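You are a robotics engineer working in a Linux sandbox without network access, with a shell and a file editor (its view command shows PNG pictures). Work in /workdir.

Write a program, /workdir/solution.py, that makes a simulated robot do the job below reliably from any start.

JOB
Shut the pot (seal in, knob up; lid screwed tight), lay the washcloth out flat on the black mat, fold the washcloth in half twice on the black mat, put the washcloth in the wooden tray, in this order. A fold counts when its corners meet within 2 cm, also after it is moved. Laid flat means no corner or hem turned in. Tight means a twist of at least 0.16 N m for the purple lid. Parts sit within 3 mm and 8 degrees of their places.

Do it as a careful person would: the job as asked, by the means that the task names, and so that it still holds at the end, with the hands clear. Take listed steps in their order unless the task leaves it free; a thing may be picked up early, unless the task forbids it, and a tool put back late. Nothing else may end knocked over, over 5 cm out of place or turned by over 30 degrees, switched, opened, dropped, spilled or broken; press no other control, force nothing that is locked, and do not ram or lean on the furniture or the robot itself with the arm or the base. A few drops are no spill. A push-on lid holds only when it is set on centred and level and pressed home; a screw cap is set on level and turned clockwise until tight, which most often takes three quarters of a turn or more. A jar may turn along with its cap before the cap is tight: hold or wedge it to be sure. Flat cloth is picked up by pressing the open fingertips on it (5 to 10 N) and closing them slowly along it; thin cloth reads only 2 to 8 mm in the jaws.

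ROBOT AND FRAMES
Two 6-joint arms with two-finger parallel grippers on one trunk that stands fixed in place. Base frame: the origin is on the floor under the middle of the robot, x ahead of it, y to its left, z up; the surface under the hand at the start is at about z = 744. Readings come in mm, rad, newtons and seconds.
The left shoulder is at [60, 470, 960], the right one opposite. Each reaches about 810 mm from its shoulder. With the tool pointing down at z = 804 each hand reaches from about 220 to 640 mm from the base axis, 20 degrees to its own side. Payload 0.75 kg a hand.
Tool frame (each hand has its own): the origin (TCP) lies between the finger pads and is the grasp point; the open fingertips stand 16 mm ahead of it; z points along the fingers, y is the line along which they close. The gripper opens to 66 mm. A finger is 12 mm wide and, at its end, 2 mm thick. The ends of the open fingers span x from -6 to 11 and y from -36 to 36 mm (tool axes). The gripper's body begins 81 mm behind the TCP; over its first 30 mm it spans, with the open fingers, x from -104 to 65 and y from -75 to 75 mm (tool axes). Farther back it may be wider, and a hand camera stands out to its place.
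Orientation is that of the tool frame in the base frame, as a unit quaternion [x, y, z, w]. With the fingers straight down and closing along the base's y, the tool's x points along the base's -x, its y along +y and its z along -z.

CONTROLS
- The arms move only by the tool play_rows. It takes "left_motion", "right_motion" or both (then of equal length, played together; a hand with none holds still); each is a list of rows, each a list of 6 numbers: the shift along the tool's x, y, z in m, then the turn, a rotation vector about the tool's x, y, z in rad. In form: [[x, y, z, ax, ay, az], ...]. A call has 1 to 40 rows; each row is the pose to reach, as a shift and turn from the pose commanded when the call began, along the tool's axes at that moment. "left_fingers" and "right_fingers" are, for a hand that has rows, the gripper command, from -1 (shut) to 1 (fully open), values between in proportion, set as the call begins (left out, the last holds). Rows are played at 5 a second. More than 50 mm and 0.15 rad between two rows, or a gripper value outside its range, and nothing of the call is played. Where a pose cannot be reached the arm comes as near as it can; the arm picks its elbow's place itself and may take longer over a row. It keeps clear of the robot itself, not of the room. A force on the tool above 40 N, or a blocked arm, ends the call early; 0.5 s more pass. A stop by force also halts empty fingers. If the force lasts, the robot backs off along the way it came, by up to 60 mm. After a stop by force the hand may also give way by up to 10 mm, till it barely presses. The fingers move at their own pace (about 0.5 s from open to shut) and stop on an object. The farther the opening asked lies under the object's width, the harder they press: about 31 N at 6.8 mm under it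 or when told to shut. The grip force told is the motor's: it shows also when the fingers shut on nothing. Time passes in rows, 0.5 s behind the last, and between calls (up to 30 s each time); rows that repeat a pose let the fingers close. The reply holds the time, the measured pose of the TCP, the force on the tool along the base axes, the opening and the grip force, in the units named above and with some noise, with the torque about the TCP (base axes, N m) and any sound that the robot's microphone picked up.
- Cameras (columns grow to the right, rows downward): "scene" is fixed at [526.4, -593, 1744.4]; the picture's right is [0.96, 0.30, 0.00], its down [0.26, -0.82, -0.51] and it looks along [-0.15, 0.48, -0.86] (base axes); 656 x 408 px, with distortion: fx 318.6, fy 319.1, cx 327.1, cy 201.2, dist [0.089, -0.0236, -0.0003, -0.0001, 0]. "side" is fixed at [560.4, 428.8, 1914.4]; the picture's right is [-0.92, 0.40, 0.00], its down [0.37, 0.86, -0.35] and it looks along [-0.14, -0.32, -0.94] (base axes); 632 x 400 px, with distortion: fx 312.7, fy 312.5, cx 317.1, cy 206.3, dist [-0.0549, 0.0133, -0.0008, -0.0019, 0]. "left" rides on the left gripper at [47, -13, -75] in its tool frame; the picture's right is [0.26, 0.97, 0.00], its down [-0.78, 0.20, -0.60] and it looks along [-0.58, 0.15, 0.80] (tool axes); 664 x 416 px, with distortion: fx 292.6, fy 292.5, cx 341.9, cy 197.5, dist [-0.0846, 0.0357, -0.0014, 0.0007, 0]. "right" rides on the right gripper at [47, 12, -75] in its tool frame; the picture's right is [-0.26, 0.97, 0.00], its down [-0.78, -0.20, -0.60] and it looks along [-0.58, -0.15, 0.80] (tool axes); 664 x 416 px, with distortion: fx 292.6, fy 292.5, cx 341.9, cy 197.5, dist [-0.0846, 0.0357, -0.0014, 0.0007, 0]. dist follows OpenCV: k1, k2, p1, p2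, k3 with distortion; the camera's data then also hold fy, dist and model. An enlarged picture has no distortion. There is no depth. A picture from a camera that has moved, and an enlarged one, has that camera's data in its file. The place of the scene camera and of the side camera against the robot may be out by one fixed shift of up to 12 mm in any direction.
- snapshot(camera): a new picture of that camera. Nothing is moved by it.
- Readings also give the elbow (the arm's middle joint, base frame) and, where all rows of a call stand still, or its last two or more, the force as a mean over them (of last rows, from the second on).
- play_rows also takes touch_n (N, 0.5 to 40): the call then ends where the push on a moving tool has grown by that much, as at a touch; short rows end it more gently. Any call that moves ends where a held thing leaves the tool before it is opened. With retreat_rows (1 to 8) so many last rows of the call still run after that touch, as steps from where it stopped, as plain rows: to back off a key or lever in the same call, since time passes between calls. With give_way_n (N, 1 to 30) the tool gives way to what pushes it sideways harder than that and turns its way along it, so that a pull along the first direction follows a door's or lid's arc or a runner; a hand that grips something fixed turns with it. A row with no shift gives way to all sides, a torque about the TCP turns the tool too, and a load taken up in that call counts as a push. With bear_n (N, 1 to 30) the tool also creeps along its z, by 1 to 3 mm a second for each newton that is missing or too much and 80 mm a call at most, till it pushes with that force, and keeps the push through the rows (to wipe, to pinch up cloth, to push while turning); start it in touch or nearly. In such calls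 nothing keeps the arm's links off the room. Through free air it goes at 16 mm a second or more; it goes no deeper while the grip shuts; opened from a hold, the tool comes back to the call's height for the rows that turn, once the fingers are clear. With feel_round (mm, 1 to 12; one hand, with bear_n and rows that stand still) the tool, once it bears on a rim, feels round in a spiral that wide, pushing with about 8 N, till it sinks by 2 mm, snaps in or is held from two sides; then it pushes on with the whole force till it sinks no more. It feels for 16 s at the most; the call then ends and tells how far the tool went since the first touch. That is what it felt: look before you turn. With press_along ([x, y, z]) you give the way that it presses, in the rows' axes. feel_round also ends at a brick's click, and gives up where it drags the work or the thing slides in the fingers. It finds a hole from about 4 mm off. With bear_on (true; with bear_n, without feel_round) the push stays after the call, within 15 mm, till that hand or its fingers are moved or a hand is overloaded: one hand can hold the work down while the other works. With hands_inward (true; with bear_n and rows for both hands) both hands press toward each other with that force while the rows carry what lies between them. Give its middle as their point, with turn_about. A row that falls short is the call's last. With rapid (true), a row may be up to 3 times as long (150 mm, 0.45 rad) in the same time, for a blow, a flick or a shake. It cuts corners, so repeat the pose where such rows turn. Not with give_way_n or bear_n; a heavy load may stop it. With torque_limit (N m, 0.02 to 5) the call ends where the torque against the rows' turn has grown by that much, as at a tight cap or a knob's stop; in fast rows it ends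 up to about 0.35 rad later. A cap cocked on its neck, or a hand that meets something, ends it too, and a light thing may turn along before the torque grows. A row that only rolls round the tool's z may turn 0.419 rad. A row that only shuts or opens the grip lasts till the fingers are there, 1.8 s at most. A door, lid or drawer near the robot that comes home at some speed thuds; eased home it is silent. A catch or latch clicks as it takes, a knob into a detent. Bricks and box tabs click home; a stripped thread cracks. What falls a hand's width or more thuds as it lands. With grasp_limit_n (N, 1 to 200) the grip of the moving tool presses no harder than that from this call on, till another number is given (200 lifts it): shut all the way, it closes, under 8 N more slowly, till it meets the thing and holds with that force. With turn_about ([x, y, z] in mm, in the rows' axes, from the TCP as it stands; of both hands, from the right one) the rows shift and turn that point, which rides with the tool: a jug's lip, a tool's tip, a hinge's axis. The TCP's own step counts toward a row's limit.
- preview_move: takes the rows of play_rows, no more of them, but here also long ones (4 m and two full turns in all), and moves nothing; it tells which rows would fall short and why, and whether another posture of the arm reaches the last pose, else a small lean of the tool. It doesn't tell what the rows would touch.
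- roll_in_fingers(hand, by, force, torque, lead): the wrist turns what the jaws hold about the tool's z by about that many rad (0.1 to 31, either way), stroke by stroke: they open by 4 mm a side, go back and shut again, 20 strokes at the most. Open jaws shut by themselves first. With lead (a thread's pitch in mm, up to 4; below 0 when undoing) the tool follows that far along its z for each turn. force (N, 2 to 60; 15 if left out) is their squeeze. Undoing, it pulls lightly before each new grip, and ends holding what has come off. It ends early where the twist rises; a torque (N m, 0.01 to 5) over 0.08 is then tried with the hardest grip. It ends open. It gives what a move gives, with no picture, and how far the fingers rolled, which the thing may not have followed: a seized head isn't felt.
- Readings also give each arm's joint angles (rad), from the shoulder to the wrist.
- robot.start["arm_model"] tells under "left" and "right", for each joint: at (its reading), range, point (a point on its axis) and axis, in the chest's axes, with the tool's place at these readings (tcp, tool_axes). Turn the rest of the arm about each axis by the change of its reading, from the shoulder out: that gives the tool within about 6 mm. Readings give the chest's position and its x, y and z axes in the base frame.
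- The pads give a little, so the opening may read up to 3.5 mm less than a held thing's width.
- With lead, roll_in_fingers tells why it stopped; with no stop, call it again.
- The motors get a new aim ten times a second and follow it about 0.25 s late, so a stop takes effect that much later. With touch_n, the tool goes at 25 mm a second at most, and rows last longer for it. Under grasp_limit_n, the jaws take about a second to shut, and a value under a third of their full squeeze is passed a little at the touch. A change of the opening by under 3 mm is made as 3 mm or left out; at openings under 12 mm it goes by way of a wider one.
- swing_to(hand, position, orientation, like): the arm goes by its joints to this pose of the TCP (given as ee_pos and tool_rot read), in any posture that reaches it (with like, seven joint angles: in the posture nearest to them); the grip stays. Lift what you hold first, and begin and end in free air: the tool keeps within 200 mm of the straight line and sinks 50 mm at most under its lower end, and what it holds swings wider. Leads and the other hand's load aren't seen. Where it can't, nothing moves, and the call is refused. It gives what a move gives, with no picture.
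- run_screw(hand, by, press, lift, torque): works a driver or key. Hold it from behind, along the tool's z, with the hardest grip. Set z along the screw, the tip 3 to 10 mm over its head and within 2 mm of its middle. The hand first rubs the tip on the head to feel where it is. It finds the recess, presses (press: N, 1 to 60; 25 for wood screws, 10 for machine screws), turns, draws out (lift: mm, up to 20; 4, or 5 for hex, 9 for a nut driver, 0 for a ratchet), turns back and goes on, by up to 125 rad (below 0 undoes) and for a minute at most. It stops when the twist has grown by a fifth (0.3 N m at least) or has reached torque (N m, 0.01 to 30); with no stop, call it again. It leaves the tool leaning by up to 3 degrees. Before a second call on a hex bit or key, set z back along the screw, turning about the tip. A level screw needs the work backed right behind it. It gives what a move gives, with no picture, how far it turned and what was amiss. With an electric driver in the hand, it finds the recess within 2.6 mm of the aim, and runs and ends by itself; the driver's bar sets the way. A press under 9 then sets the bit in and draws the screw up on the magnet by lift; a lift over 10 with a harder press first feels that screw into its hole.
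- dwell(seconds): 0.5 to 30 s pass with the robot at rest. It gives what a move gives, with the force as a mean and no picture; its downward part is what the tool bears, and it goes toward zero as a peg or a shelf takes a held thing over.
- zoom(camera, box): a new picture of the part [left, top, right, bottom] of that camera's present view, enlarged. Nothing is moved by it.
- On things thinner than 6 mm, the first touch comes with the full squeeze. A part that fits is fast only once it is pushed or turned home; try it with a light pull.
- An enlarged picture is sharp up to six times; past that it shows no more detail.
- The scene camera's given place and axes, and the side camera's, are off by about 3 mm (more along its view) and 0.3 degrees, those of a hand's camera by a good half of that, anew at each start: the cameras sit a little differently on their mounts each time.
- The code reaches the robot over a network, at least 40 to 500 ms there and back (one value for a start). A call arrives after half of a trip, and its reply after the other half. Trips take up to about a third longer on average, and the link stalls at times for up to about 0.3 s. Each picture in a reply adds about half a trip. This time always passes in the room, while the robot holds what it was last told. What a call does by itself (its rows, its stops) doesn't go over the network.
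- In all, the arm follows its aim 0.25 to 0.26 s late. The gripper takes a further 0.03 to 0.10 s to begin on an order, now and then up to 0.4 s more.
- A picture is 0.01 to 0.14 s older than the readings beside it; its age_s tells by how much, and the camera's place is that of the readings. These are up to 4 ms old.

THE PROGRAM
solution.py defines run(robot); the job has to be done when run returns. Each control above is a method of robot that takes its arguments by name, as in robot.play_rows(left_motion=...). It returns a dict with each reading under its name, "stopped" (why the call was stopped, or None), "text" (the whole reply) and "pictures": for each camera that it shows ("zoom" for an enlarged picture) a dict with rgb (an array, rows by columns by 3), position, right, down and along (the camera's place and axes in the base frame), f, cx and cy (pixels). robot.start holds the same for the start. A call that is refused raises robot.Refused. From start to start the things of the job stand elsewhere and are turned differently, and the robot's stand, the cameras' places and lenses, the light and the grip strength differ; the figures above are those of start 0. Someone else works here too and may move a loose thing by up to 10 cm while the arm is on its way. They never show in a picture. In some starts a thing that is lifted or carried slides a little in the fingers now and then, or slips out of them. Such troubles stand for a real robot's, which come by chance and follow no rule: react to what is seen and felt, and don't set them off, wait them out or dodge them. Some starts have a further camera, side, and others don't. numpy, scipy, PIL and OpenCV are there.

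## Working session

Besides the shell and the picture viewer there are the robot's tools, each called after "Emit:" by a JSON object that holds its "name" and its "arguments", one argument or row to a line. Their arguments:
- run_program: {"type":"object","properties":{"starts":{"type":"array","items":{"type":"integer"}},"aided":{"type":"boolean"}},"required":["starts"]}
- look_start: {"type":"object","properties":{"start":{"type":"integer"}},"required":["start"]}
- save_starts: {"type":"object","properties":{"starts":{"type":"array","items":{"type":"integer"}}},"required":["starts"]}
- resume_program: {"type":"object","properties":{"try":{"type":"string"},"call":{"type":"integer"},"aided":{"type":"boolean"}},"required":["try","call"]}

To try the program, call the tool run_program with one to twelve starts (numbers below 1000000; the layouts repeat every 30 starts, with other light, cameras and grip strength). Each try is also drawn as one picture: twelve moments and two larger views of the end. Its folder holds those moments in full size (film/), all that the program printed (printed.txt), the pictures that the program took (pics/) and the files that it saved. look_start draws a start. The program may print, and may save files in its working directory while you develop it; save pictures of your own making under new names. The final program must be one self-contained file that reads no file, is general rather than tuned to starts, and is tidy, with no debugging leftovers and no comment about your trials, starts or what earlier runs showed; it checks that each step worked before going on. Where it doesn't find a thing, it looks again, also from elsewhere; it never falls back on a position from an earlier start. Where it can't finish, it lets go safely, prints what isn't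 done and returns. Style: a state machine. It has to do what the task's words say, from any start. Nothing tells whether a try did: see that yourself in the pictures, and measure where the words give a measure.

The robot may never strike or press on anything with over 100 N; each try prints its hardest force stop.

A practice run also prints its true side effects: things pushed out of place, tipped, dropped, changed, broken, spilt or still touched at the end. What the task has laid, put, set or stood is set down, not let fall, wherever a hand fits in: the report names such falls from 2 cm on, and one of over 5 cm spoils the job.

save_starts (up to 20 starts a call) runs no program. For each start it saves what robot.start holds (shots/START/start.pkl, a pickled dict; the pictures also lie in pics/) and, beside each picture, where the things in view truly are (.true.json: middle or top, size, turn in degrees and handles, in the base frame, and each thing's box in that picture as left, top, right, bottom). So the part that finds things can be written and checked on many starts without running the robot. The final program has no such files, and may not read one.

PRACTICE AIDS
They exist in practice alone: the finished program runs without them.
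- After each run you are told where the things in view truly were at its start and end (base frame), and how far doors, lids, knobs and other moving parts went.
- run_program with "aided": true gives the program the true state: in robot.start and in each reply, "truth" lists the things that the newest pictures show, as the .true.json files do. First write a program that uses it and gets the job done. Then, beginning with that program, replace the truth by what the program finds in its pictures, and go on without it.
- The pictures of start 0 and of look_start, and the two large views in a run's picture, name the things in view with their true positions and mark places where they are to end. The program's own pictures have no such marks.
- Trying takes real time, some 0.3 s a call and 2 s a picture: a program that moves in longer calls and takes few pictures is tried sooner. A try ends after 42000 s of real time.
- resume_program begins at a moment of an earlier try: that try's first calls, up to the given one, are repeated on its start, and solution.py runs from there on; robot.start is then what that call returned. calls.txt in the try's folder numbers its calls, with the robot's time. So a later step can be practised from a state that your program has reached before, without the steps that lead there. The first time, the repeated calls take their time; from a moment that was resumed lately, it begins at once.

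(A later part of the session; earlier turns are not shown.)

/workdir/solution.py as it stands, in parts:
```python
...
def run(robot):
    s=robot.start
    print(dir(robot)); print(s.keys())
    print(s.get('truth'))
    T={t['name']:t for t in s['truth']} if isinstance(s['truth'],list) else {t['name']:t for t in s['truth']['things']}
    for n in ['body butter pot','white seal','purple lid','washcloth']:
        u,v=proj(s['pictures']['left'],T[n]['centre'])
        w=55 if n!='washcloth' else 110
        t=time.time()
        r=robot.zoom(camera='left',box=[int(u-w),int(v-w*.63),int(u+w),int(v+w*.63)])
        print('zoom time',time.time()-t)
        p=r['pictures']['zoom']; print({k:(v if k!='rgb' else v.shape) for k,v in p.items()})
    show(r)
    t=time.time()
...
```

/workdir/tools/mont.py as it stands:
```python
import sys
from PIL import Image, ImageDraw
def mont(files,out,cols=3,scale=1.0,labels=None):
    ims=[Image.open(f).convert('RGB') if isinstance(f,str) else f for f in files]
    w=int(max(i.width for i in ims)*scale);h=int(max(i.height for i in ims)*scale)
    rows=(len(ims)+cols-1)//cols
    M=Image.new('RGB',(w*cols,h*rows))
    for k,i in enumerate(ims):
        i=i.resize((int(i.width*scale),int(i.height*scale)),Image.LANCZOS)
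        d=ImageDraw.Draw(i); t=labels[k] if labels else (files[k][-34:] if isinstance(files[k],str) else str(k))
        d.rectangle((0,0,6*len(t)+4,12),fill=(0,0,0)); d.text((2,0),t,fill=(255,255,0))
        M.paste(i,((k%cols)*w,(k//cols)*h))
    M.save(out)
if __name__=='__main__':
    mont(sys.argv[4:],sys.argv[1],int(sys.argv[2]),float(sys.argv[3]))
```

View /workdir/viz/a.png

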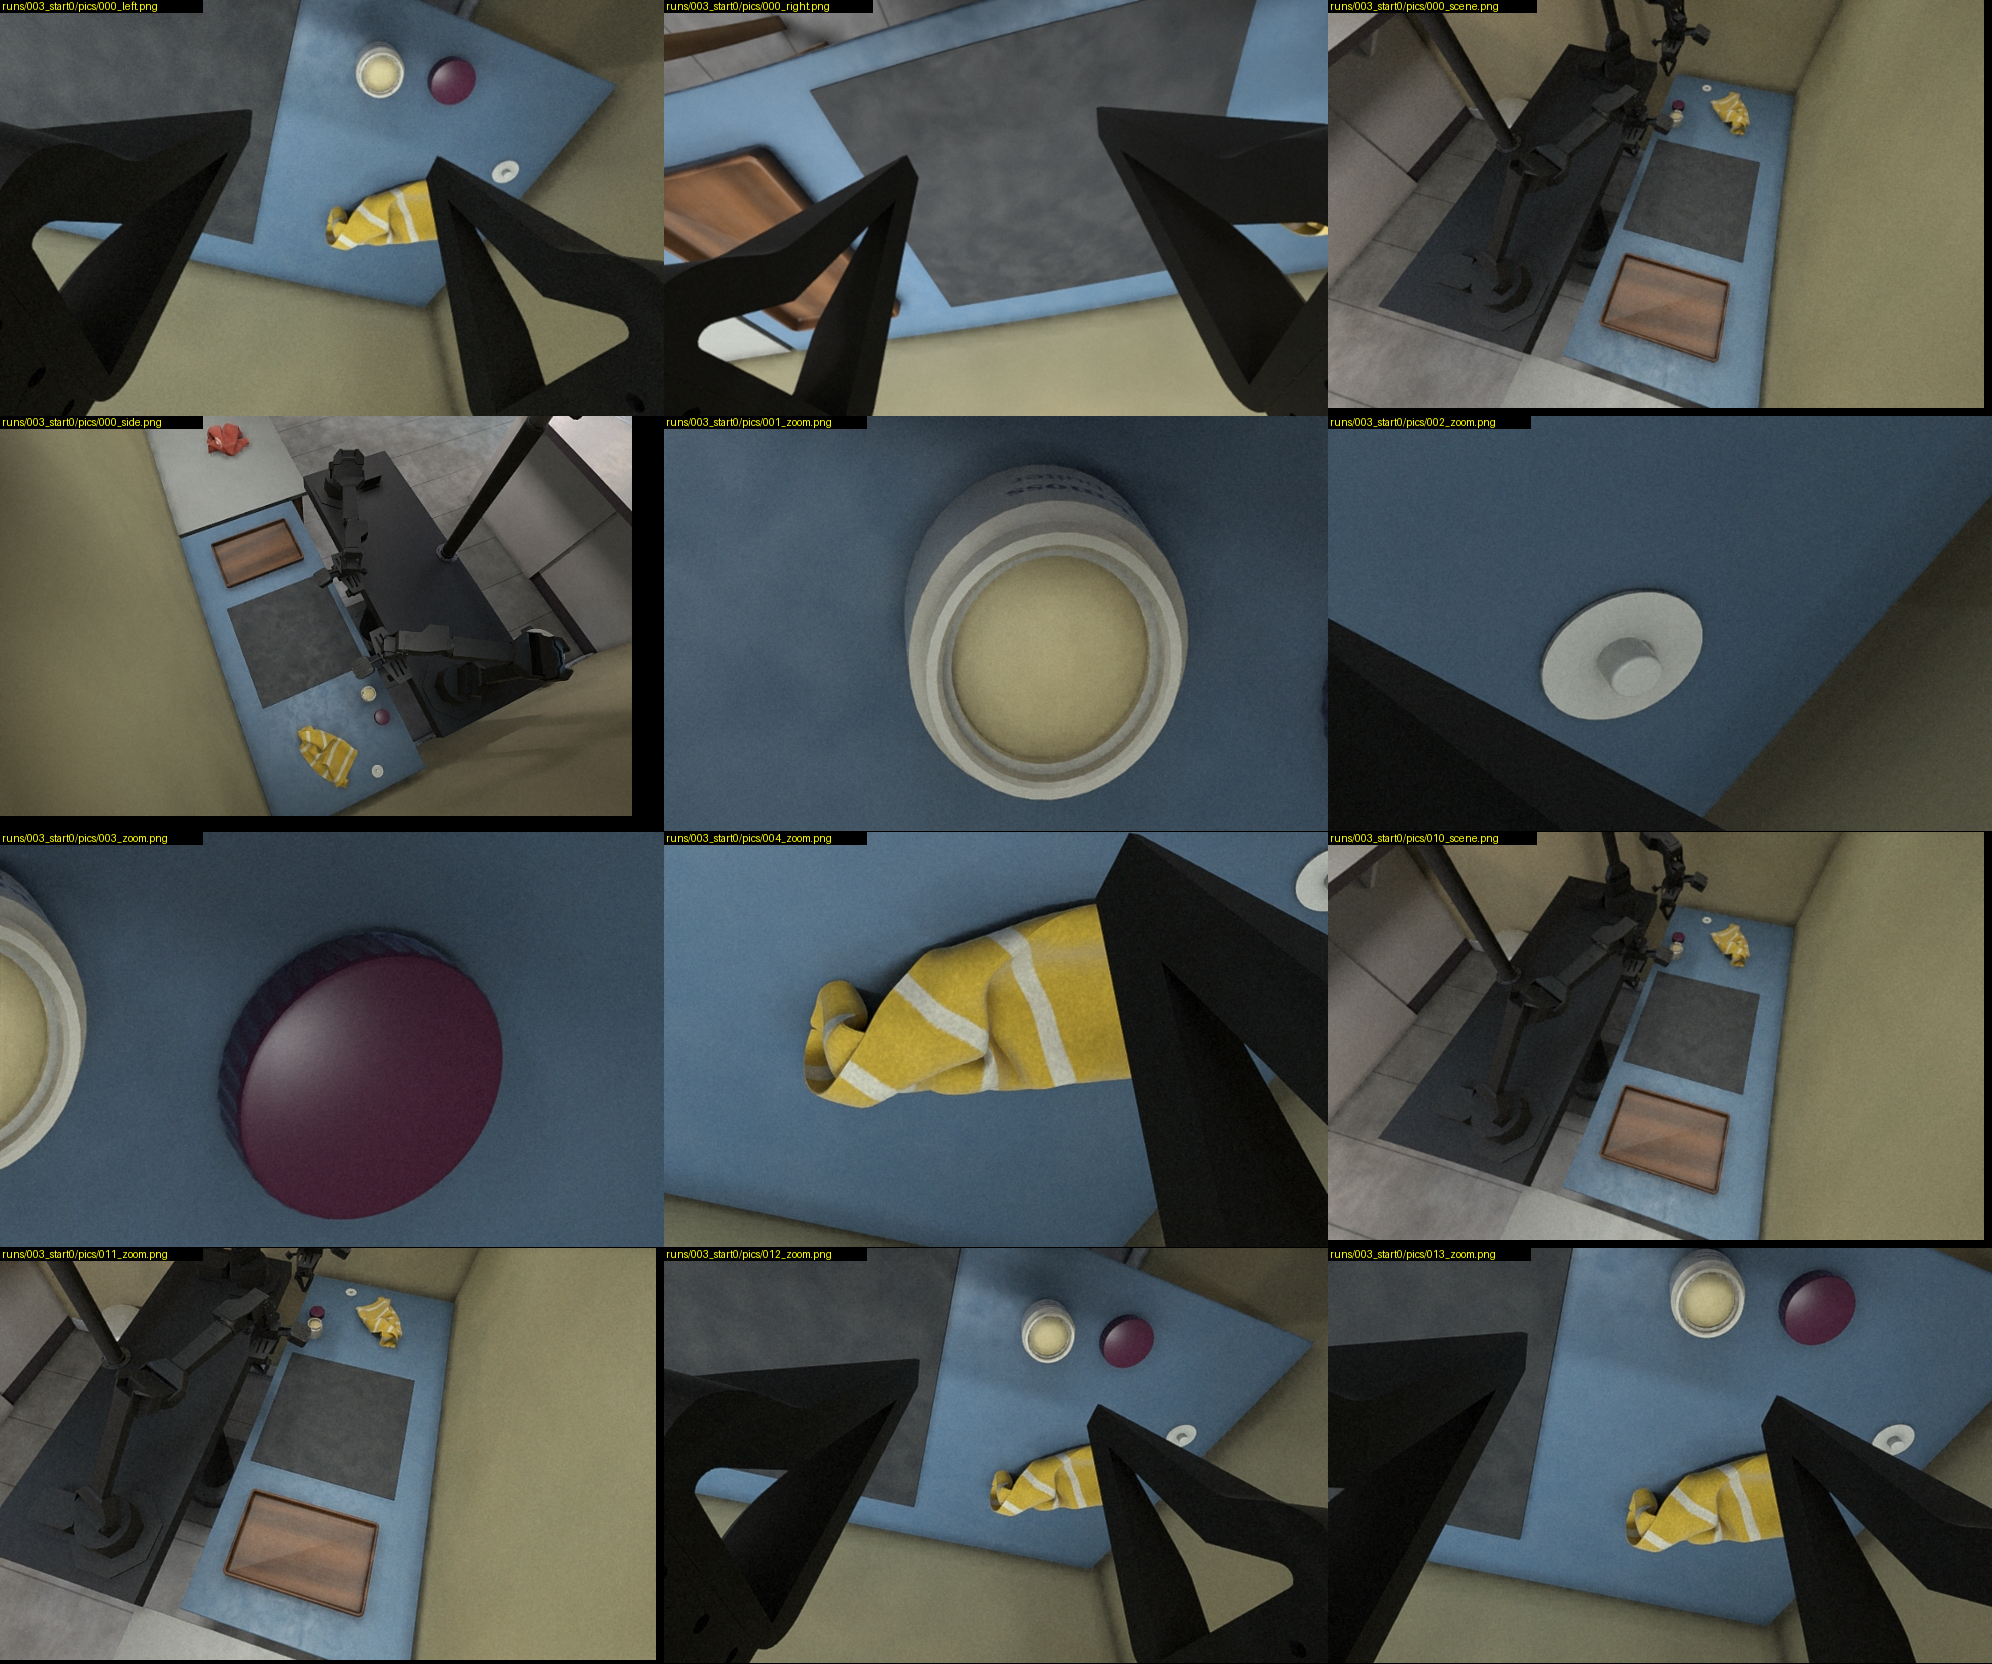

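```bash
cd /workdir
cat > tools/camerr.py <<'E'
import pickle, json, glob, numpy as np
from scipy.optimize import least_squares
from scipy.spatial.transform import Rotation as Rot
def proj(p,X,w=np.zeros(3),t=np.zeros(3)):
    R=Rot.from_rotvec(w).as_matrix()@np.array([p['right'],p['down'],p['along']]).T
    d=(np.array(X)-p['position']-t)@R
    x=d[...,0]/d[...,2];y=d[...,1]/d[...,2]
    k1,k2,p1,p2,k3=p['dist'];r2=x*x+y*y;g=1+k1*r2+k2*r2*r2
    return np.stack([p['cx']+p['f']*(x*g+2*p1*x*y+p2*(r2+2*x*x)),p['cy']+p['fy']*(y*g+p1*(r2+2*y*y)+2*p2*x*y)],-1)
for s in range(30):
    d=pickle.load(open(f'shots/{s}/start.pkl','rb'))
    p=d['pictures']['left']
    th=[t for t in json.load(open(f'shots/{s}/pics/000_left.true.json'))['things'] if 'box' in t and t['name'] in('body butter pot','white seal','purple lid')]
    a=np.linspace(0,6.283,60)
    def res(v):
        r=[]
        for t in th:
            c=t['centre'];R=t['size'][0]/2
            X=np.array([[c[0]+R*np.cos(q),c[1]+R*np.sin(q),z] for q in a for z in (t['foot_top_z'][0],t['foot_top_z'][1] if t['name']!='white seal' else 742)])
            u=proj(p,X,v[:3],v[3:]); r+=list(np.r_[u.min(0),u.max(0)]-t['box'])
        return np.r_[r,v[3:]/10]
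    r0=res(np.zeros(6)); o=least_squares(res,np.zeros(6))
    R=Rot.from_quat(d['left_tool_rot']).as_matrix()
    cp=R.T@(p['position']-d['left_ee_pos'])
    print(s,len(th),'px',np.abs(r0).max().round(1),'rot',np.degrees(o.x[:3]).round(1),'t',o.x[3:].round(1),'res',np.abs(o.fun).max().round(1),'cam in tool',cp.round(1),(R.T@p['along']).round(2),'f',p['f'],p['rgb'].shape, 'scene f',d['pictures']['scene']['f'],d['pictures']['scene']['rgb'].shape)
E
python3 tools/camerr.py
```

```text
0 3 px 8.2 rot [-2.  -1.6  3. ] t [-3.7  0.2  5.9] res 1.3 cam in tool [ 47.3 -12.6 -75.5] [-0.58  0.15  0.8 ] f 292.6 (416, 664, 3) scene f 318.6 (408, 656, 3)
1 3 px 8.4 rot [-0.9  1.5 -1.8] t [13.6 13.3  3.5] res 7.2 cam in tool [ 47.5 -12.4 -75.8] [-0.58  0.15  0.8 ] f 292.6 (416, 664, 3) scene f 304.9 (408, 656, 3)
2 3 px 19.0 rot [ 1.5  5.4 -2.7] t [25.7  4.5  5.7] res 14.6 cam in tool [ 46.6 -12.1 -75.8] [-0.58  0.15  0.8 ] f 292.6 (416, 664, 3) scene f 315.8 (408, 656, 3)
3 3 px 14.1 rot [-3.7 -1.6  3.2] t [-0.9  0.4  2.5] res 1.2 cam in tool [ 47.1 -13.  -75.6] [-0.58  0.15  0.8 ] f 292.6 (416, 664, 3) scene f 517.9 (408, 656, 3)
4 3 px 11.3 rot [-0.6  4.3 -0.9] t [13.4  6.5  9.8] res 1.9 cam in tool [ 46.7 -11.8 -75.4] [-0.58  0.15  0.8 ] f 292.6 (416, 664, 3) scene f 332.9 (408, 656, 3)
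5 3 px 18.1 rot [ 3.7  1.4 -2.8] t [ 7.5 -4.7  2.1] res 0.8 cam in tool [ 46.5 -12.8 -75.7] [-0.58  0.15  0.8 ] f 292.6 (416, 664, 3) scene f 544.5 (408, 656, 3)
6 3 px 28.5 rot [-2.8 -0.5 -1.9] t [-9.9  9.3  1.1] res 4.7 cam in tool [ 47.  -12.7 -75.8] [-0.58  0.15  0.8 ] f 292.6 (416, 664, 3) scene f 498.7 (408, 656, 3)
7 3 px 15.5 rot [-3.3  2.   0.4] t [4.2 2.2 3.6] res 1.0 cam in tool [ 47.7 -12.3 -75.7] [-0.58  0.15  0.8 ] f 292.6 (416, 664, 3) scene f 354.6 (408, 656, 3)
8 3 px 15.6 rot [0.8 0.6 1.1] t [ 6.1 12.5  5.4] res 1.8 cam in tool [ 47.6 -12.6 -75.9] [-0.58  0.15  0.8 ] f 292.6 (416, 664, 3) scene f 544.5 (408, 656, 3)
9 3 px 34.3 rot [ 2.  -4.3 -2.2] t [-35.5   4.9  21.6] res 15.5 cam in tool [ 47.2 -12.3 -75.2] [-0.58  0.15  0.8 ] f 292.6 (416, 664, 3) scene f 382.3 (408, 656, 3)
10 2 px 19.9 rot [4.3 0.  0.6] t [ 1.2 -9.6 17.7] res 13.2 cam in tool [ 47.6 -12.8 -75.6] [-0.58  0.15  0.8 ] f 292.6 (416, 664, 3) scene f 377.4 (408, 656, 3)
11 1 px 11.8 rot [ 10.2   3.3 -79.8] t [ 0.1  0.2 -3.8] res 0.4 cam in tool [ 47.6 -12.5 -75.5] [-0.58  0.15  0.8 ] f 292.6 (416, 664, 3) scene f 381.1 (408, 656, 3)
12 3 px 10.5 rot [-0.9 -1.6  2. ] t [-1.8 -3.1  0.6] res 0.8 cam in tool [ 46.6 -12.9 -75.6] [-0.58  0.15  0.8 ] f 292.6 (416, 664, 3) scene f 366.2 (408, 656, 3)
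13 3 px 8.3 rot [ 1.2  1.9 -1.7] t [ 4.5 -3.2  8.2] res 0.9 cam in tool [ 46.9 -12.  -75.6] [-0.58  0.15  0.8 ] f 292.6 (416, 664, 3) scene f 356.7 (408, 656, 3)
14 3 px 15.5 rot [-0.5  0.6 -4.6] t [7.4 2.  2.5] res 1.3 cam in tool [ 47.1 -12.7 -75.5] [-0.58  0.15  0.8 ] f 292.6 (416, 664, 3) scene f 544.5 (408, 656, 3)
15 3 px 17.7 rot [-2.1  2.7  2.5] t [3.8 8.  8.9] res 1.2 cam in tool [ 46.7 -11.9 -75.5] [-0.58  0.15  0.8 ] f 292.6 (416, 664, 3) scene f 355.6 (408, 656, 3)
16 3 px 48.8 rot [-5.4 -0.4 -6.2] t [-14.2  59.    7.5] res 12.7 cam in tool [ 47.1 -12.4 -75.7] [-0.58  0.15  0.8 ] f 292.6 (416, 664, 3) scene f 397.9 (408, 656, 3)
17 3 px 41.5 rot [-3.9  5.1 -5.4] t [30.3 23.9 21.6] res 22.4 cam in tool [ 46.7 -12.2 -75.8] [-0.58  0.15  0.8 ] f 292.6 (416, 664, 3) scene f 544.5 (408, 656, 3)
18 3 px 5.8 rot [-2.   0.8  0.2] t [1.9 9.2 6.5] res 0.9 cam in tool [ 47.1 -12.9 -75.7] [-0.58  0.15  0.8 ] f 292.6 (416, 664, 3) scene f 544.5 (408, 656, 3)
19 3 px 16.2 rot [2.1 0.6 0. ] t [7.  4.6 4.1] res 1.6 cam in tool [ 47.6 -12.8 -75.7] [-0.58  0.15  0.8 ] f 292.6 (416, 664, 3) scene f 433.6 (408, 656, 3)
20 3 px 14.6 rot [-1.2  1.6 -5. ] t [ 5.7 12.9  7. ] res 1.3 cam in tool [ 46.8 -12.3 -75.6] [-0.58  0.16  0.8 ] f 292.6 (416, 664, 3) scene f 332.8 (408, 656, 3)
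21 3 px 14.3 rot [-1.9  0.2 -1.6] t [2.3 1.4 4.7] res 1.7 cam in tool [ 46.6 -12.3 -75.7] [-0.58  0.15  0.8 ] f 292.6 (416, 664, 3) scene f 544.5 (408, 656, 3)
22 2 px 33.8 rot [-4.7  1.3 -0.4] t [ 6.4 -4.7 34.6] res 15.3 cam in tool [ 46.8 -12.4 -75.7] [-0.58  0.15  0.8 ] f 292.6 (416, 664, 3) scene f 544.5 (408, 656, 3)
23 3 px 18.5 rot [-4.2  0.9  3.2] t [0.4 8.4 6.3] res 0.8 cam in tool [ 47.  -13.1 -75.8] [-0.58  0.15  0.8 ] f 292.6 (416, 664, 3) scene f 320.3 (408, 656, 3)
24 3 px 9.6 rot [-3.3 -2.5 -1.1] t [-25.2  11.9  21.3] res 7.3 cam in tool [ 47.1 -12.2 -75.7] [-0.58  0.15  0.8 ] f 292.6 (416, 664, 3) scene f 451.0 (408, 656, 3)
25 2 px 9.2 rot [ 0.2 -2.  -1.2] t [-5.8 -7.2 -1.5] res 2.1 cam in tool [ 46.9 -12.9 -75.6] [-0.58  0.15  0.8 ] f 292.6 (416, 664, 3) scene f 351.3 (408, 656, 3)
26 3 px 21.2 rot [ 2.8 -2.5 -1.6] t [0.2 0.4 5.7] res 0.7 cam in tool [ 47.6 -12.7 -75.7] [-0.58  0.15  0.8 ] f 292.6 (416, 664, 3) scene f 304.0 (408, 656, 3)
27 3 px 17.4 rot [-1.5  4.3  0.4] t [9.6 1.2 8.2] res 1.3 cam in tool [ 47.6 -12.4 -75.5] [-0.58  0.15  0.8 ] f 292.6 (416, 664, 3) scene f 544.5 (408, 656, 3)
28 3 px 22.4 rot [ 3.4  1.4 -1.7] t [1.5 3.7 9.9] res 1.0 cam in tool [ 46.8 -12.1 -75.7] [-0.58  0.15  0.8 ] f 292.6 (416, 664, 3) scene f 314.8 (408, 656, 3)
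29 3 px 16.2 rot [ 1.5  1.9 -1.5] t [25.5 -1.1  6.8] res 6.7 cam in tool [ 46.8 -11.6 -75.9] [-0.58  0.15  0.8 ] f 292.6 (416, 664, 3) scene f 492.7 (408, 656, 3)
```

Emit:
{"name": "save_starts", "arguments": {
  "starts": [30,31,32,33,34,35,36,37,38,39,40,41,42,43,44,45,46,47,48,49]
}}

```text
shots/30: start.pkl, pics/000_scene.true.json, pics/000_right.true.json, pics/000_left.true.json, pics/000_side.true.json
shots/31: start.pkl, pics/000_scene.true.json, pics/000_right.true.json, pics/000_left.true.json, pics/000_side.true.json
shots/32: start.pkl, pics/000_scene.true.json, pics/000_right.true.json, pics/000_left.true.json, pics/000_side.true.json
shots/33: start.pkl, pics/000_scene.true.json, pics/000_right.true.json, pics/000_left.true.json, pics/000_side.true.json
shots/34: start.pkl, pics/000_scene.true.json, pics/000_right.true.json, pics/000_left.true.json, pics/000_side.true.json
shots/35: start.pkl, pics/000_scene.true.json, pics/000_right.true.json, pics/000_left.true.json, pics/000_side.true.json
shots/36: start.pkl, pics/000_scene.true.json, pics/000_right.true.json, pics/000_left.true.json, pics/000_side.true.json
shots/37: start.pkl, pics/000_scene.true.json, pics/000_right.true.json, pics/000_left.true.json, pics/000_side.true.json
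shots/38: start.pkl, pics/000_scene.true.json, pics/000_right.true.json, pics/000_left.true.json, pics/000_side.true.json
shots/39: start.pkl, pics/000_scene.true.json, pics/000_right.true.json, pics/000_left.true.json, pics/000_side.true.json
shots/40: start.pkl, pics/000_scene.true.json, pics/000_right.true.json, pics/000_left.true.json, pics/000_side.true.json
shots/41: start.pkl, pics/000_scene.true.json, pics/000_right.true.json, pics/000_left.true.json, pics/000_side.true.json
shots/42: start.pkl, pics/000_scene.true.json, pics/000_right.true.json, pics/000_left.true.json, pics/000_side.true.json
shots/43: start.pkl, pics/000_scene.true.json, pics/000_right.true.json, pics/000_left.true.json, pics/000_side.true.json
shots/44: start.pkl, pics/000_scene.true.json, pics/000_right.true.json, pics/000_left.true.json, pics/000_side.true.json
shots/45: start.pkl, pics/000_scene.true.json, pics/000_right.true.json, pics/000_left.true.json, pics/000_side.true.json
shots/46: start.pkl, pics/000_scene.true.json, pics/000_right.true.json, pics/000_left.true.json, pics/000_side.true.json
shots/47: start.pkl, pics/000_scene.true.json, pics/000_right.true.json, pics/000_left.true.json, pics/000_side.true.json
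shots/48: start.pkl, pics/000_scene.true.json, pics/000_right.true.json, pics/000_left.true.json, pics/000_side.true.json
shots/49: start.pkl, pics/000_scene.true.json, pics/000_right.true.json, pics/000_left.true.json, pics/000_side.true.json
```

```bash
cd /workdir; cat > tools/cam.py <<'E'
import pickle, json, glob, numpy as np, cv2
from PIL import Image
def load(png):
    p=json.load(open(png[:-4]+'.json'))
    for k in ('position','right','down','along'): p[k]=np.array(p[k],float)
    p['rgb']=np.array(Image.open(png).convert('RGB'))
    return p
def proj(p,X):
    R=np.array([p['right'],p['down'],p['along']]).T
    d=(np.array(X,float)-p['position'])@R
    x=d[...,0]/d[...,2];y=d[...,1]/d[...,2]
    k1,k2,p1,p2,k3=p.get('dist',[0]*5);r2=x*x+y*y;g=1+k1*r2+k2*r2*r2
    return np.stack([p['cx']+p['f']*(x*g+2*p1*x*y+p2*(r2+2*x*x)),p['cy']+p.get('fy',p['f'])*(y*g+p1*(r2+2*y*y)+2*p2*x*y)],-1)
def ortho(p,x0,x1,y0,y1,res,z=744):
    xs=np.arange(x1,x0,-res); ys=np.arange(y1,y0,-res)
    X,Y=np.meshgrid(xs,ys,indexing='ij')
    u=proj(p,np.stack([X,Y,np.full_like(X,z,dtype=float)],-1)).astype(np.float32)
    return cv2.remap(p['rgb'],u[...,0],u[...,1],cv2.INTER_CUBIC)
def truth(s):
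    th={}
    for f in glob.glob(f'/workdir/shots/{s}/pics/*.true.json'):
        for t in json.load(open(f))['things']: th[t['name']]=t
    return th
E
cat > /tmp/o.py <<'E'
import sys; sys.path.insert(0,'tools')
from cam import *; from mont import mont
ims=[]
for s in [0,2,3,8,23,5]:
    p=load(f'shots/{s}/pics/000_side.png')
    o=ortho(p,100,1000,-800,900,2.0,740).copy()
    for x in range(100,1000,100):
        cv2.line(o,(0,(1000-x)//2),(850,(1000-x)//2),(255,255,255),1); cv2.putText(o,str(x),(0,(1000-x)//2),0,.4,(255,255,0))
    for y in range(-800,900,100):
        cv2.line(o,((900-y)//2,0),((900-y)//2,450),(255,255,255),1); cv2.putText(o,str(y),((900-y)//2,445),0,.4,(255,255,0))
    ims.append(Image.fromarray(o))
mont(ims,'viz/a.png',2,1,labels=['0','2','3','8','23','5'])
for s in range(30,50):
    d=pickle.load(open(f'shots/{s}/start.pkl','rb')); d0=pickle.load(open(f'shots/{s-30}/start.pkl','rb'))
    print(s,d['pictures']['scene']['position'],d['pictures']['scene']['f'],d['pictures']['scene']['rgb'].shape,d0['pictures']['scene']['position'],d['pictures']['left']['f'], truth(s)['washcloth']['own_corners'][3],truth(s-30)['washcloth']['own_corners'][3])
E
python3 /tmp/o.py
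```

```text
30 [ 569.5 -812.3 1492.1] 342.4 (408, 656, 3) [ 526.4 -593.  1744.4] 292.6 [534.0, 623.0, 746.0] [534.0, 624.0, 746.0]
31 [ 698.6 -717.7 1687.4] 303.3 (408, 656, 3) [ 695.1 -735.1 1672. ] 292.6 [567.0, 476.0, 741.0] [567.0, 477.0, 741.0]
32 [ 569.5 -645.2 1672. ] 325.5 (408, 656, 3) [ 426.5 -529.  1785.8] 292.6 [493.0, 538.0, 746.0] [493.0, 538.0, 746.0]
33 [ 733.3 -704.9 1594.2] 326.6 (408, 656, 3) [  599.3 -1141.3  1627. ] 292.6 [616.0, 528.0, 743.0] [616.0, 527.0, 743.0]
34 [-324.4  318.1 1551. ] 544.5 (408, 656, 3) [ 696.  -766.1 1567.6] 292.6 [629.0, 464.0, 743.0] [629.0, 465.0, 743.0]
35 [  299.3 -1109.7  1791.3] 536.2 (408, 656, 3) [  728.  -1543.1  1864.1] 292.6 [624.0, 522.0, 741.0] [624.0, 522.0, 741.0]
36 [ 671.3 -709.3 1627.8] 316.5 (408, 656, 3) [-208.7  308.5 1690.1] 292.6 [511.0, 536.0, 752.0] [511.0, 536.0, 752.0]
37 [ 574.8 -800.3 1526.2] 354.0 (408, 656, 3) [ 628.1 -824.  1475.9] 292.6 [582.0, 519.0, 743.0] [582.0, 519.0, 743.0]
38 [ 611.1  165.8 1940.2] 510.6 (408, 656, 3) [-275.9  243.3 1706.6] 292.6 [424.0, 530.0, 748.0] [424.0, 530.0, 748.0]
39 [ 594.6 -507.3 1752.7] 320.5 (408, 656, 3) [ 555.5 -826.2 1409.1] 292.6 [568.0, 547.0, 744.0] [568.0, 547.0, 744.0]
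40 [ 691.  -770.3 1651.2] 328.6 (408, 656, 3) [ 565.8 -908.2 1510.2] 292.6 [549.0, 497.0, 741.0] [548.0, 497.0, 741.0]
41 [ 549.6 -792.1 1570.2] 337.3 (408, 656, 3) [ 304.9 -850.5 1511.5] 292.6 [500.0, 529.0, 744.0] [500.0, 529.0, 744.0]
42 [  487.4 -1132.4  1740. ] 527.4 (408, 656, 3) [ 620.6 -905.9 1420.7] 292.6 [547.0, 486.0, 742.0] [547.0, 486.0, 742.0]
43 [ 544.  -639.9 1705.6] 307.4 (408, 656, 3) [ 442.1 -818.7 1519. ] 292.6 [527.0, 526.0, 741.0] [527.0, 526.0, 741.0]
44 [ 621.  -780.2 1481.7] 322.2 (408, 656, 3) [-318.6  318.2 1579.9] 292.6 [480.0, 557.0, 742.0] [480.0, 557.0, 742.0]
45 [  520.  -1113.1  1684. ] 536.6 (408, 656, 3) [ 631.7 -825.9 1453.9] 292.6 [533.0, 547.0, 742.0] [533.0, 547.0, 742.0]
46 [  342.3 -1215.6  1612.3] 544.5 (408, 656, 3) [ 174.6 -862.8 1461. ] 292.6 [574.0, 491.0, 743.0] [574.0, 491.0, 743.0]
47 [ 610.  -817.2 1470.8] 344.2 (408, 656, 3) [-315.7  289.  1511.6] 292.6 [628.0, 523.0, 742.0] [628.0, 523.0, 742.0]
48 [ 463.9 -851.4 1929.4] 470.4 (408, 656, 3) [  563.9 -1852.5  2109.3] 292.6 [576.0, 545.0, 751.0] [576.0, 545.0, 751.0]
49 [ 342.7 -943.7 1464.2] 389.9 (408, 656, 3) [ 653.5 -868.8 2042.6] 292.6 [502.0, 458.0, 742.0] [502.0, 458.0, 742.0]
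```

View /workdir/viz/a.png

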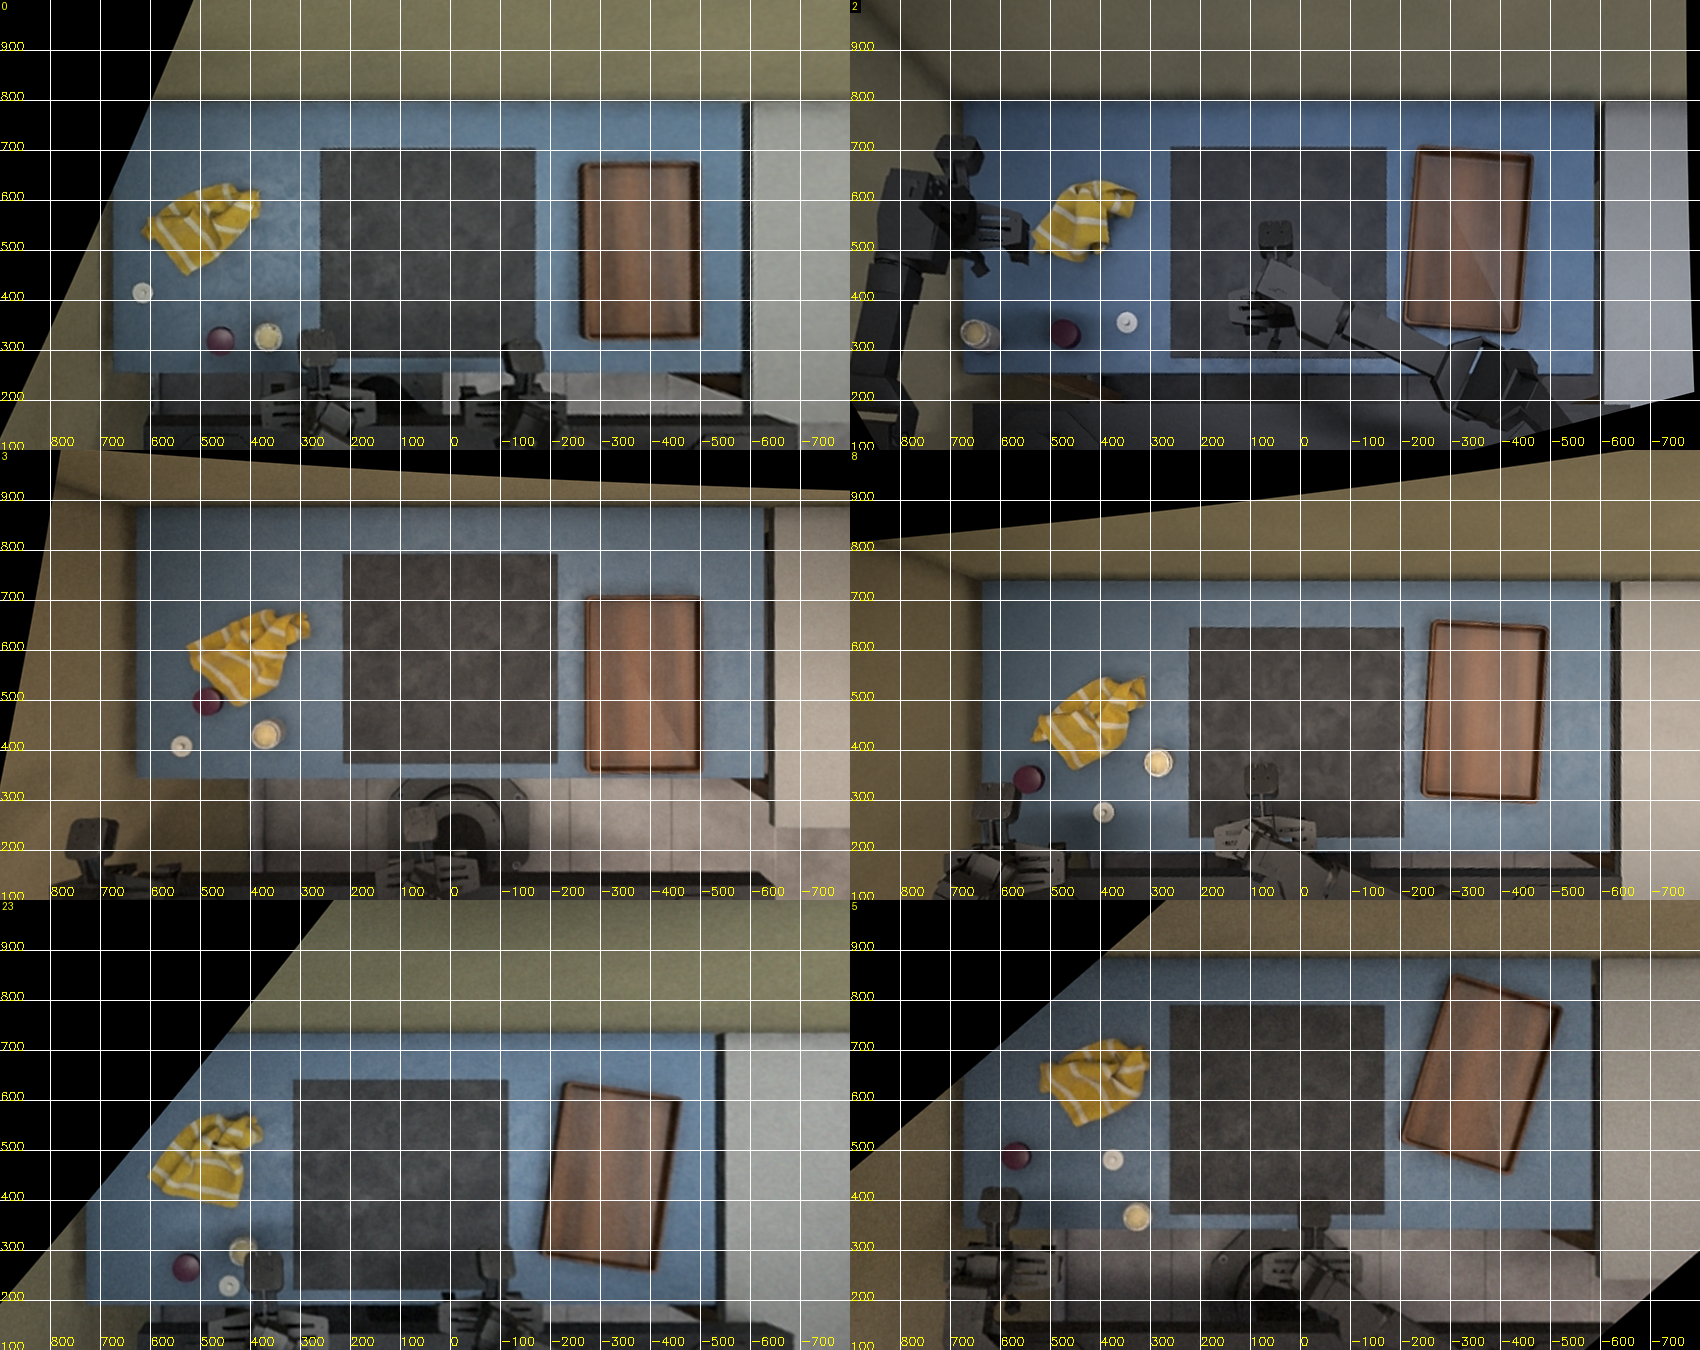

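```bash
cd /workdir
mkdir -p exp; cat > exp/lib.py <<'E'
import numpy as np, time, cv2, pickle
from scipy.spatial.transform import Rotation as Rot
from scipy.optimize import least_squares
np.set_printoptions(precision=1,suppress=True,linewidth=200)
R0=np.diag([-1.,1.,-1.])
SH={'left':np.array([60,470,960.]),'right':np.array([60,-470,960.])}
def rv(v): return Rot.from_rotvec(v).as_matrix()
def ori(yaw=0,tilt=0,az=None):
    yaw,tilt=np.radians(yaw),np.radians(tilt); az=yaw if az is None else np.radians(az)
    return rv(tilt*np.array([np.sin(az),-np.cos(az),0]))@rv([0,0,yaw])@R0
def radial(h,p): return np.degrees(np.arctan2(p[1]-SH[h][1],p[0]-SH[h][0]))
def proj(p,X):
    R=np.array([p['right'],p['down'],p['along']]).T
    d=(np.array(X,float)-p['position'])@R
    x=d[...,0]/d[...,2];y=d[...,1]/d[...,2]
    k1,k2,p1,p2,k3=p.get('dist',[0]*5);r2=x*x+y*y;g=1+k1*r2+k2*r2*r2
    return np.stack([p['cx']+p['f']*(x*g+2*p1*x*y+p2*(r2+2*x*x)),p['cy']+p.get('fy',p['f'])*(y*g+p1*(r2+2*y*y)+2*p2*x*y)],-1)
class Bot:
    def __init__(s,robot):
        s.robot=robot; s.r=dict(robot.start); s.T={}; s.take(robot.start)
    def take(s,r):
        for k,v in r.items():
            if k!='pictures': s.r[k]=v
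        for t in r.get('truth',[]) or []: s.T[t['name']]=t
        return r
    def pose(s,h): return np.array(s.r[h+'_ee_pos'],float),Rot.from_quat(s.r[h+'_tool_rot']).as_matrix()
    def say(s,tag,*hs):
        for h in hs:
            print(tag,h,'t',s.r['time'],'p',s.r[h+'_ee_pos'],'F',s.r[h+'_force'],'M',s.r[h+'_moment'],'open',s.r[h+'_opening'],s.r[h+'_gripper_force'],'stop',s.r['stopped'])
    def play(s,paths,fingers={},hold=0,**kw):
        n=max(len(v) for v in paths.values())+hold
        rows={}
        for h,path in paths.items():
            p,R=s.pose(h)
            rows[h]=[(q,Q) for q,Q in list(path)+[path[-1]]*(n-len(path))]
        ref={h:s.pose(h) for h in paths}
        for a in range(0,n,40):
            args=dict(kw)
            for h in paths:
                p,R=ref[h]
                args[h+'_motion']=[[float(x) for x in np.r_[R.T@(q-p)/1000,Rot.from_matrix(R.T@Q).as_rotvec()]] for q,Q in rows[h][a:a+40]]
                ref[h]=rows[h][min(a+39,n-1)]
                if h in fingers: args[h+'_fingers']=float(fingers[h])
            r=s.take(s.robot.play_rows(**args))
            if r['stopped']: break
        return r
    def line(s,a,b,n):
        w=Rot.from_matrix(a[1].T@b[1]).as_rotvec()
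        return [(a[0]+(b[0]-a[0])*i/n,a[1]@rv(w*i/n)) for i in range(1,n+1)]
    def steps(s,a,b,step): 
        return max(1,int(np.ceil(max(np.linalg.norm(b[0]-a[0])/step,Rot.from_matrix(a[1].T@b[1]).magnitude()/0.14))))
    def go(s,goals,step=40,**kw):
        G={}
        for h,g in goals.items():
            g=g if isinstance(g,list) else [g]
            R=s.pose(h)[1]; L=[s.pose(h)]
            for q,Q in g:
                R=R if Q is None else Q; L.append((np.array(q,float),R))
            G[h]=L
        paths={h:[] for h in G}
        for k in range(max(len(L) for L in G.values())-1):
            seg={h:(L[min(k,len(L)-1)],L[min(k+1,len(L)-1)]) for h,L in G.items()}
            n=max(s.steps(*v,step) for v in seg.values())
            for h in G: paths[h]+=s.line(*seg[h],n)
        return s.play(paths,**kw)
    def grip(s,fingers,n=1,**kw):
        return s.play({h:[s.pose(h)]*n for h in fingers},fingers=fingers,**kw)
    def snap(s,c): return s.take(s.robot.snapshot(camera=c))['pictures'][c]
    def zoom(s,c,X,margin=0):
        p=s.snapcache(c) if False else s.robot.start['pictures'][c]
        u=proj(p,X); a=u.min(0)-margin;b=u.max(0)+margin
        return s.take(s.robot.zoom(camera=c,box=[int(max(0,a[0])),int(max(0,a[1])),int(min(p['rgb'].shape[1],b[0])),int(min(p['rgb'].shape[0],b[1]))]))['pictures']['zoom']
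E
cat > mk <<'E'
#!/bin/bash
cat /workdir/exp/lib.py "$@" > /workdir/solution.py
E
chmod +x mk
cat > exp/cal.py <<'E'
def run(robot):
    b=Bot(robot); m=np.array(b.T['black mat']['top']); rng=np.random.default_rng(1)
    data=[]
    for h,sg in (('left',1),('right',-1)):
        o='right' if h=='left' else 'left'
        b.go({o:([300,-sg*450,1050],ori(0)),h:([330,sg*300,1000],ori(0))})
        for i in range(22):
            while True:
                p=np.array([m[0]+rng.uniform(-240,100),m[1]+sg*rng.uniform(-80,330),rng.uniform(860,1020)])
                az=radial(h,p); R=ori(az+rng.uniform(-70,70),rng.uniform(-20,30),az+rng.uniform(-40,40))
                w=p-R[:,2]*200
                if 300<np.linalg.norm(w-SH[h])<570: break
            r=b.go({h:(p,R)},hold=2)
            pic=b.snap(h)
            print(h,p,b.pose(h)[0]-p,np.degrees(Rot.from_matrix(b.pose(h)[1]@R.T).as_rotvec()),b.r[h+'_force'],b.r[h+'_joint angles'],r['stopped'])
            data.append(dict(h=h,pic=pic,q=b.r[h+'_joint angles'],pose=b.pose(h)))
    pickle.dump(dict(data=data,T=b.T,model=robot.start['arm_model'],chest=robot.start['chest position']),open('cal.pkl','wb'))
E
./mk exp/cal.py
```

```text
(no output)
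```

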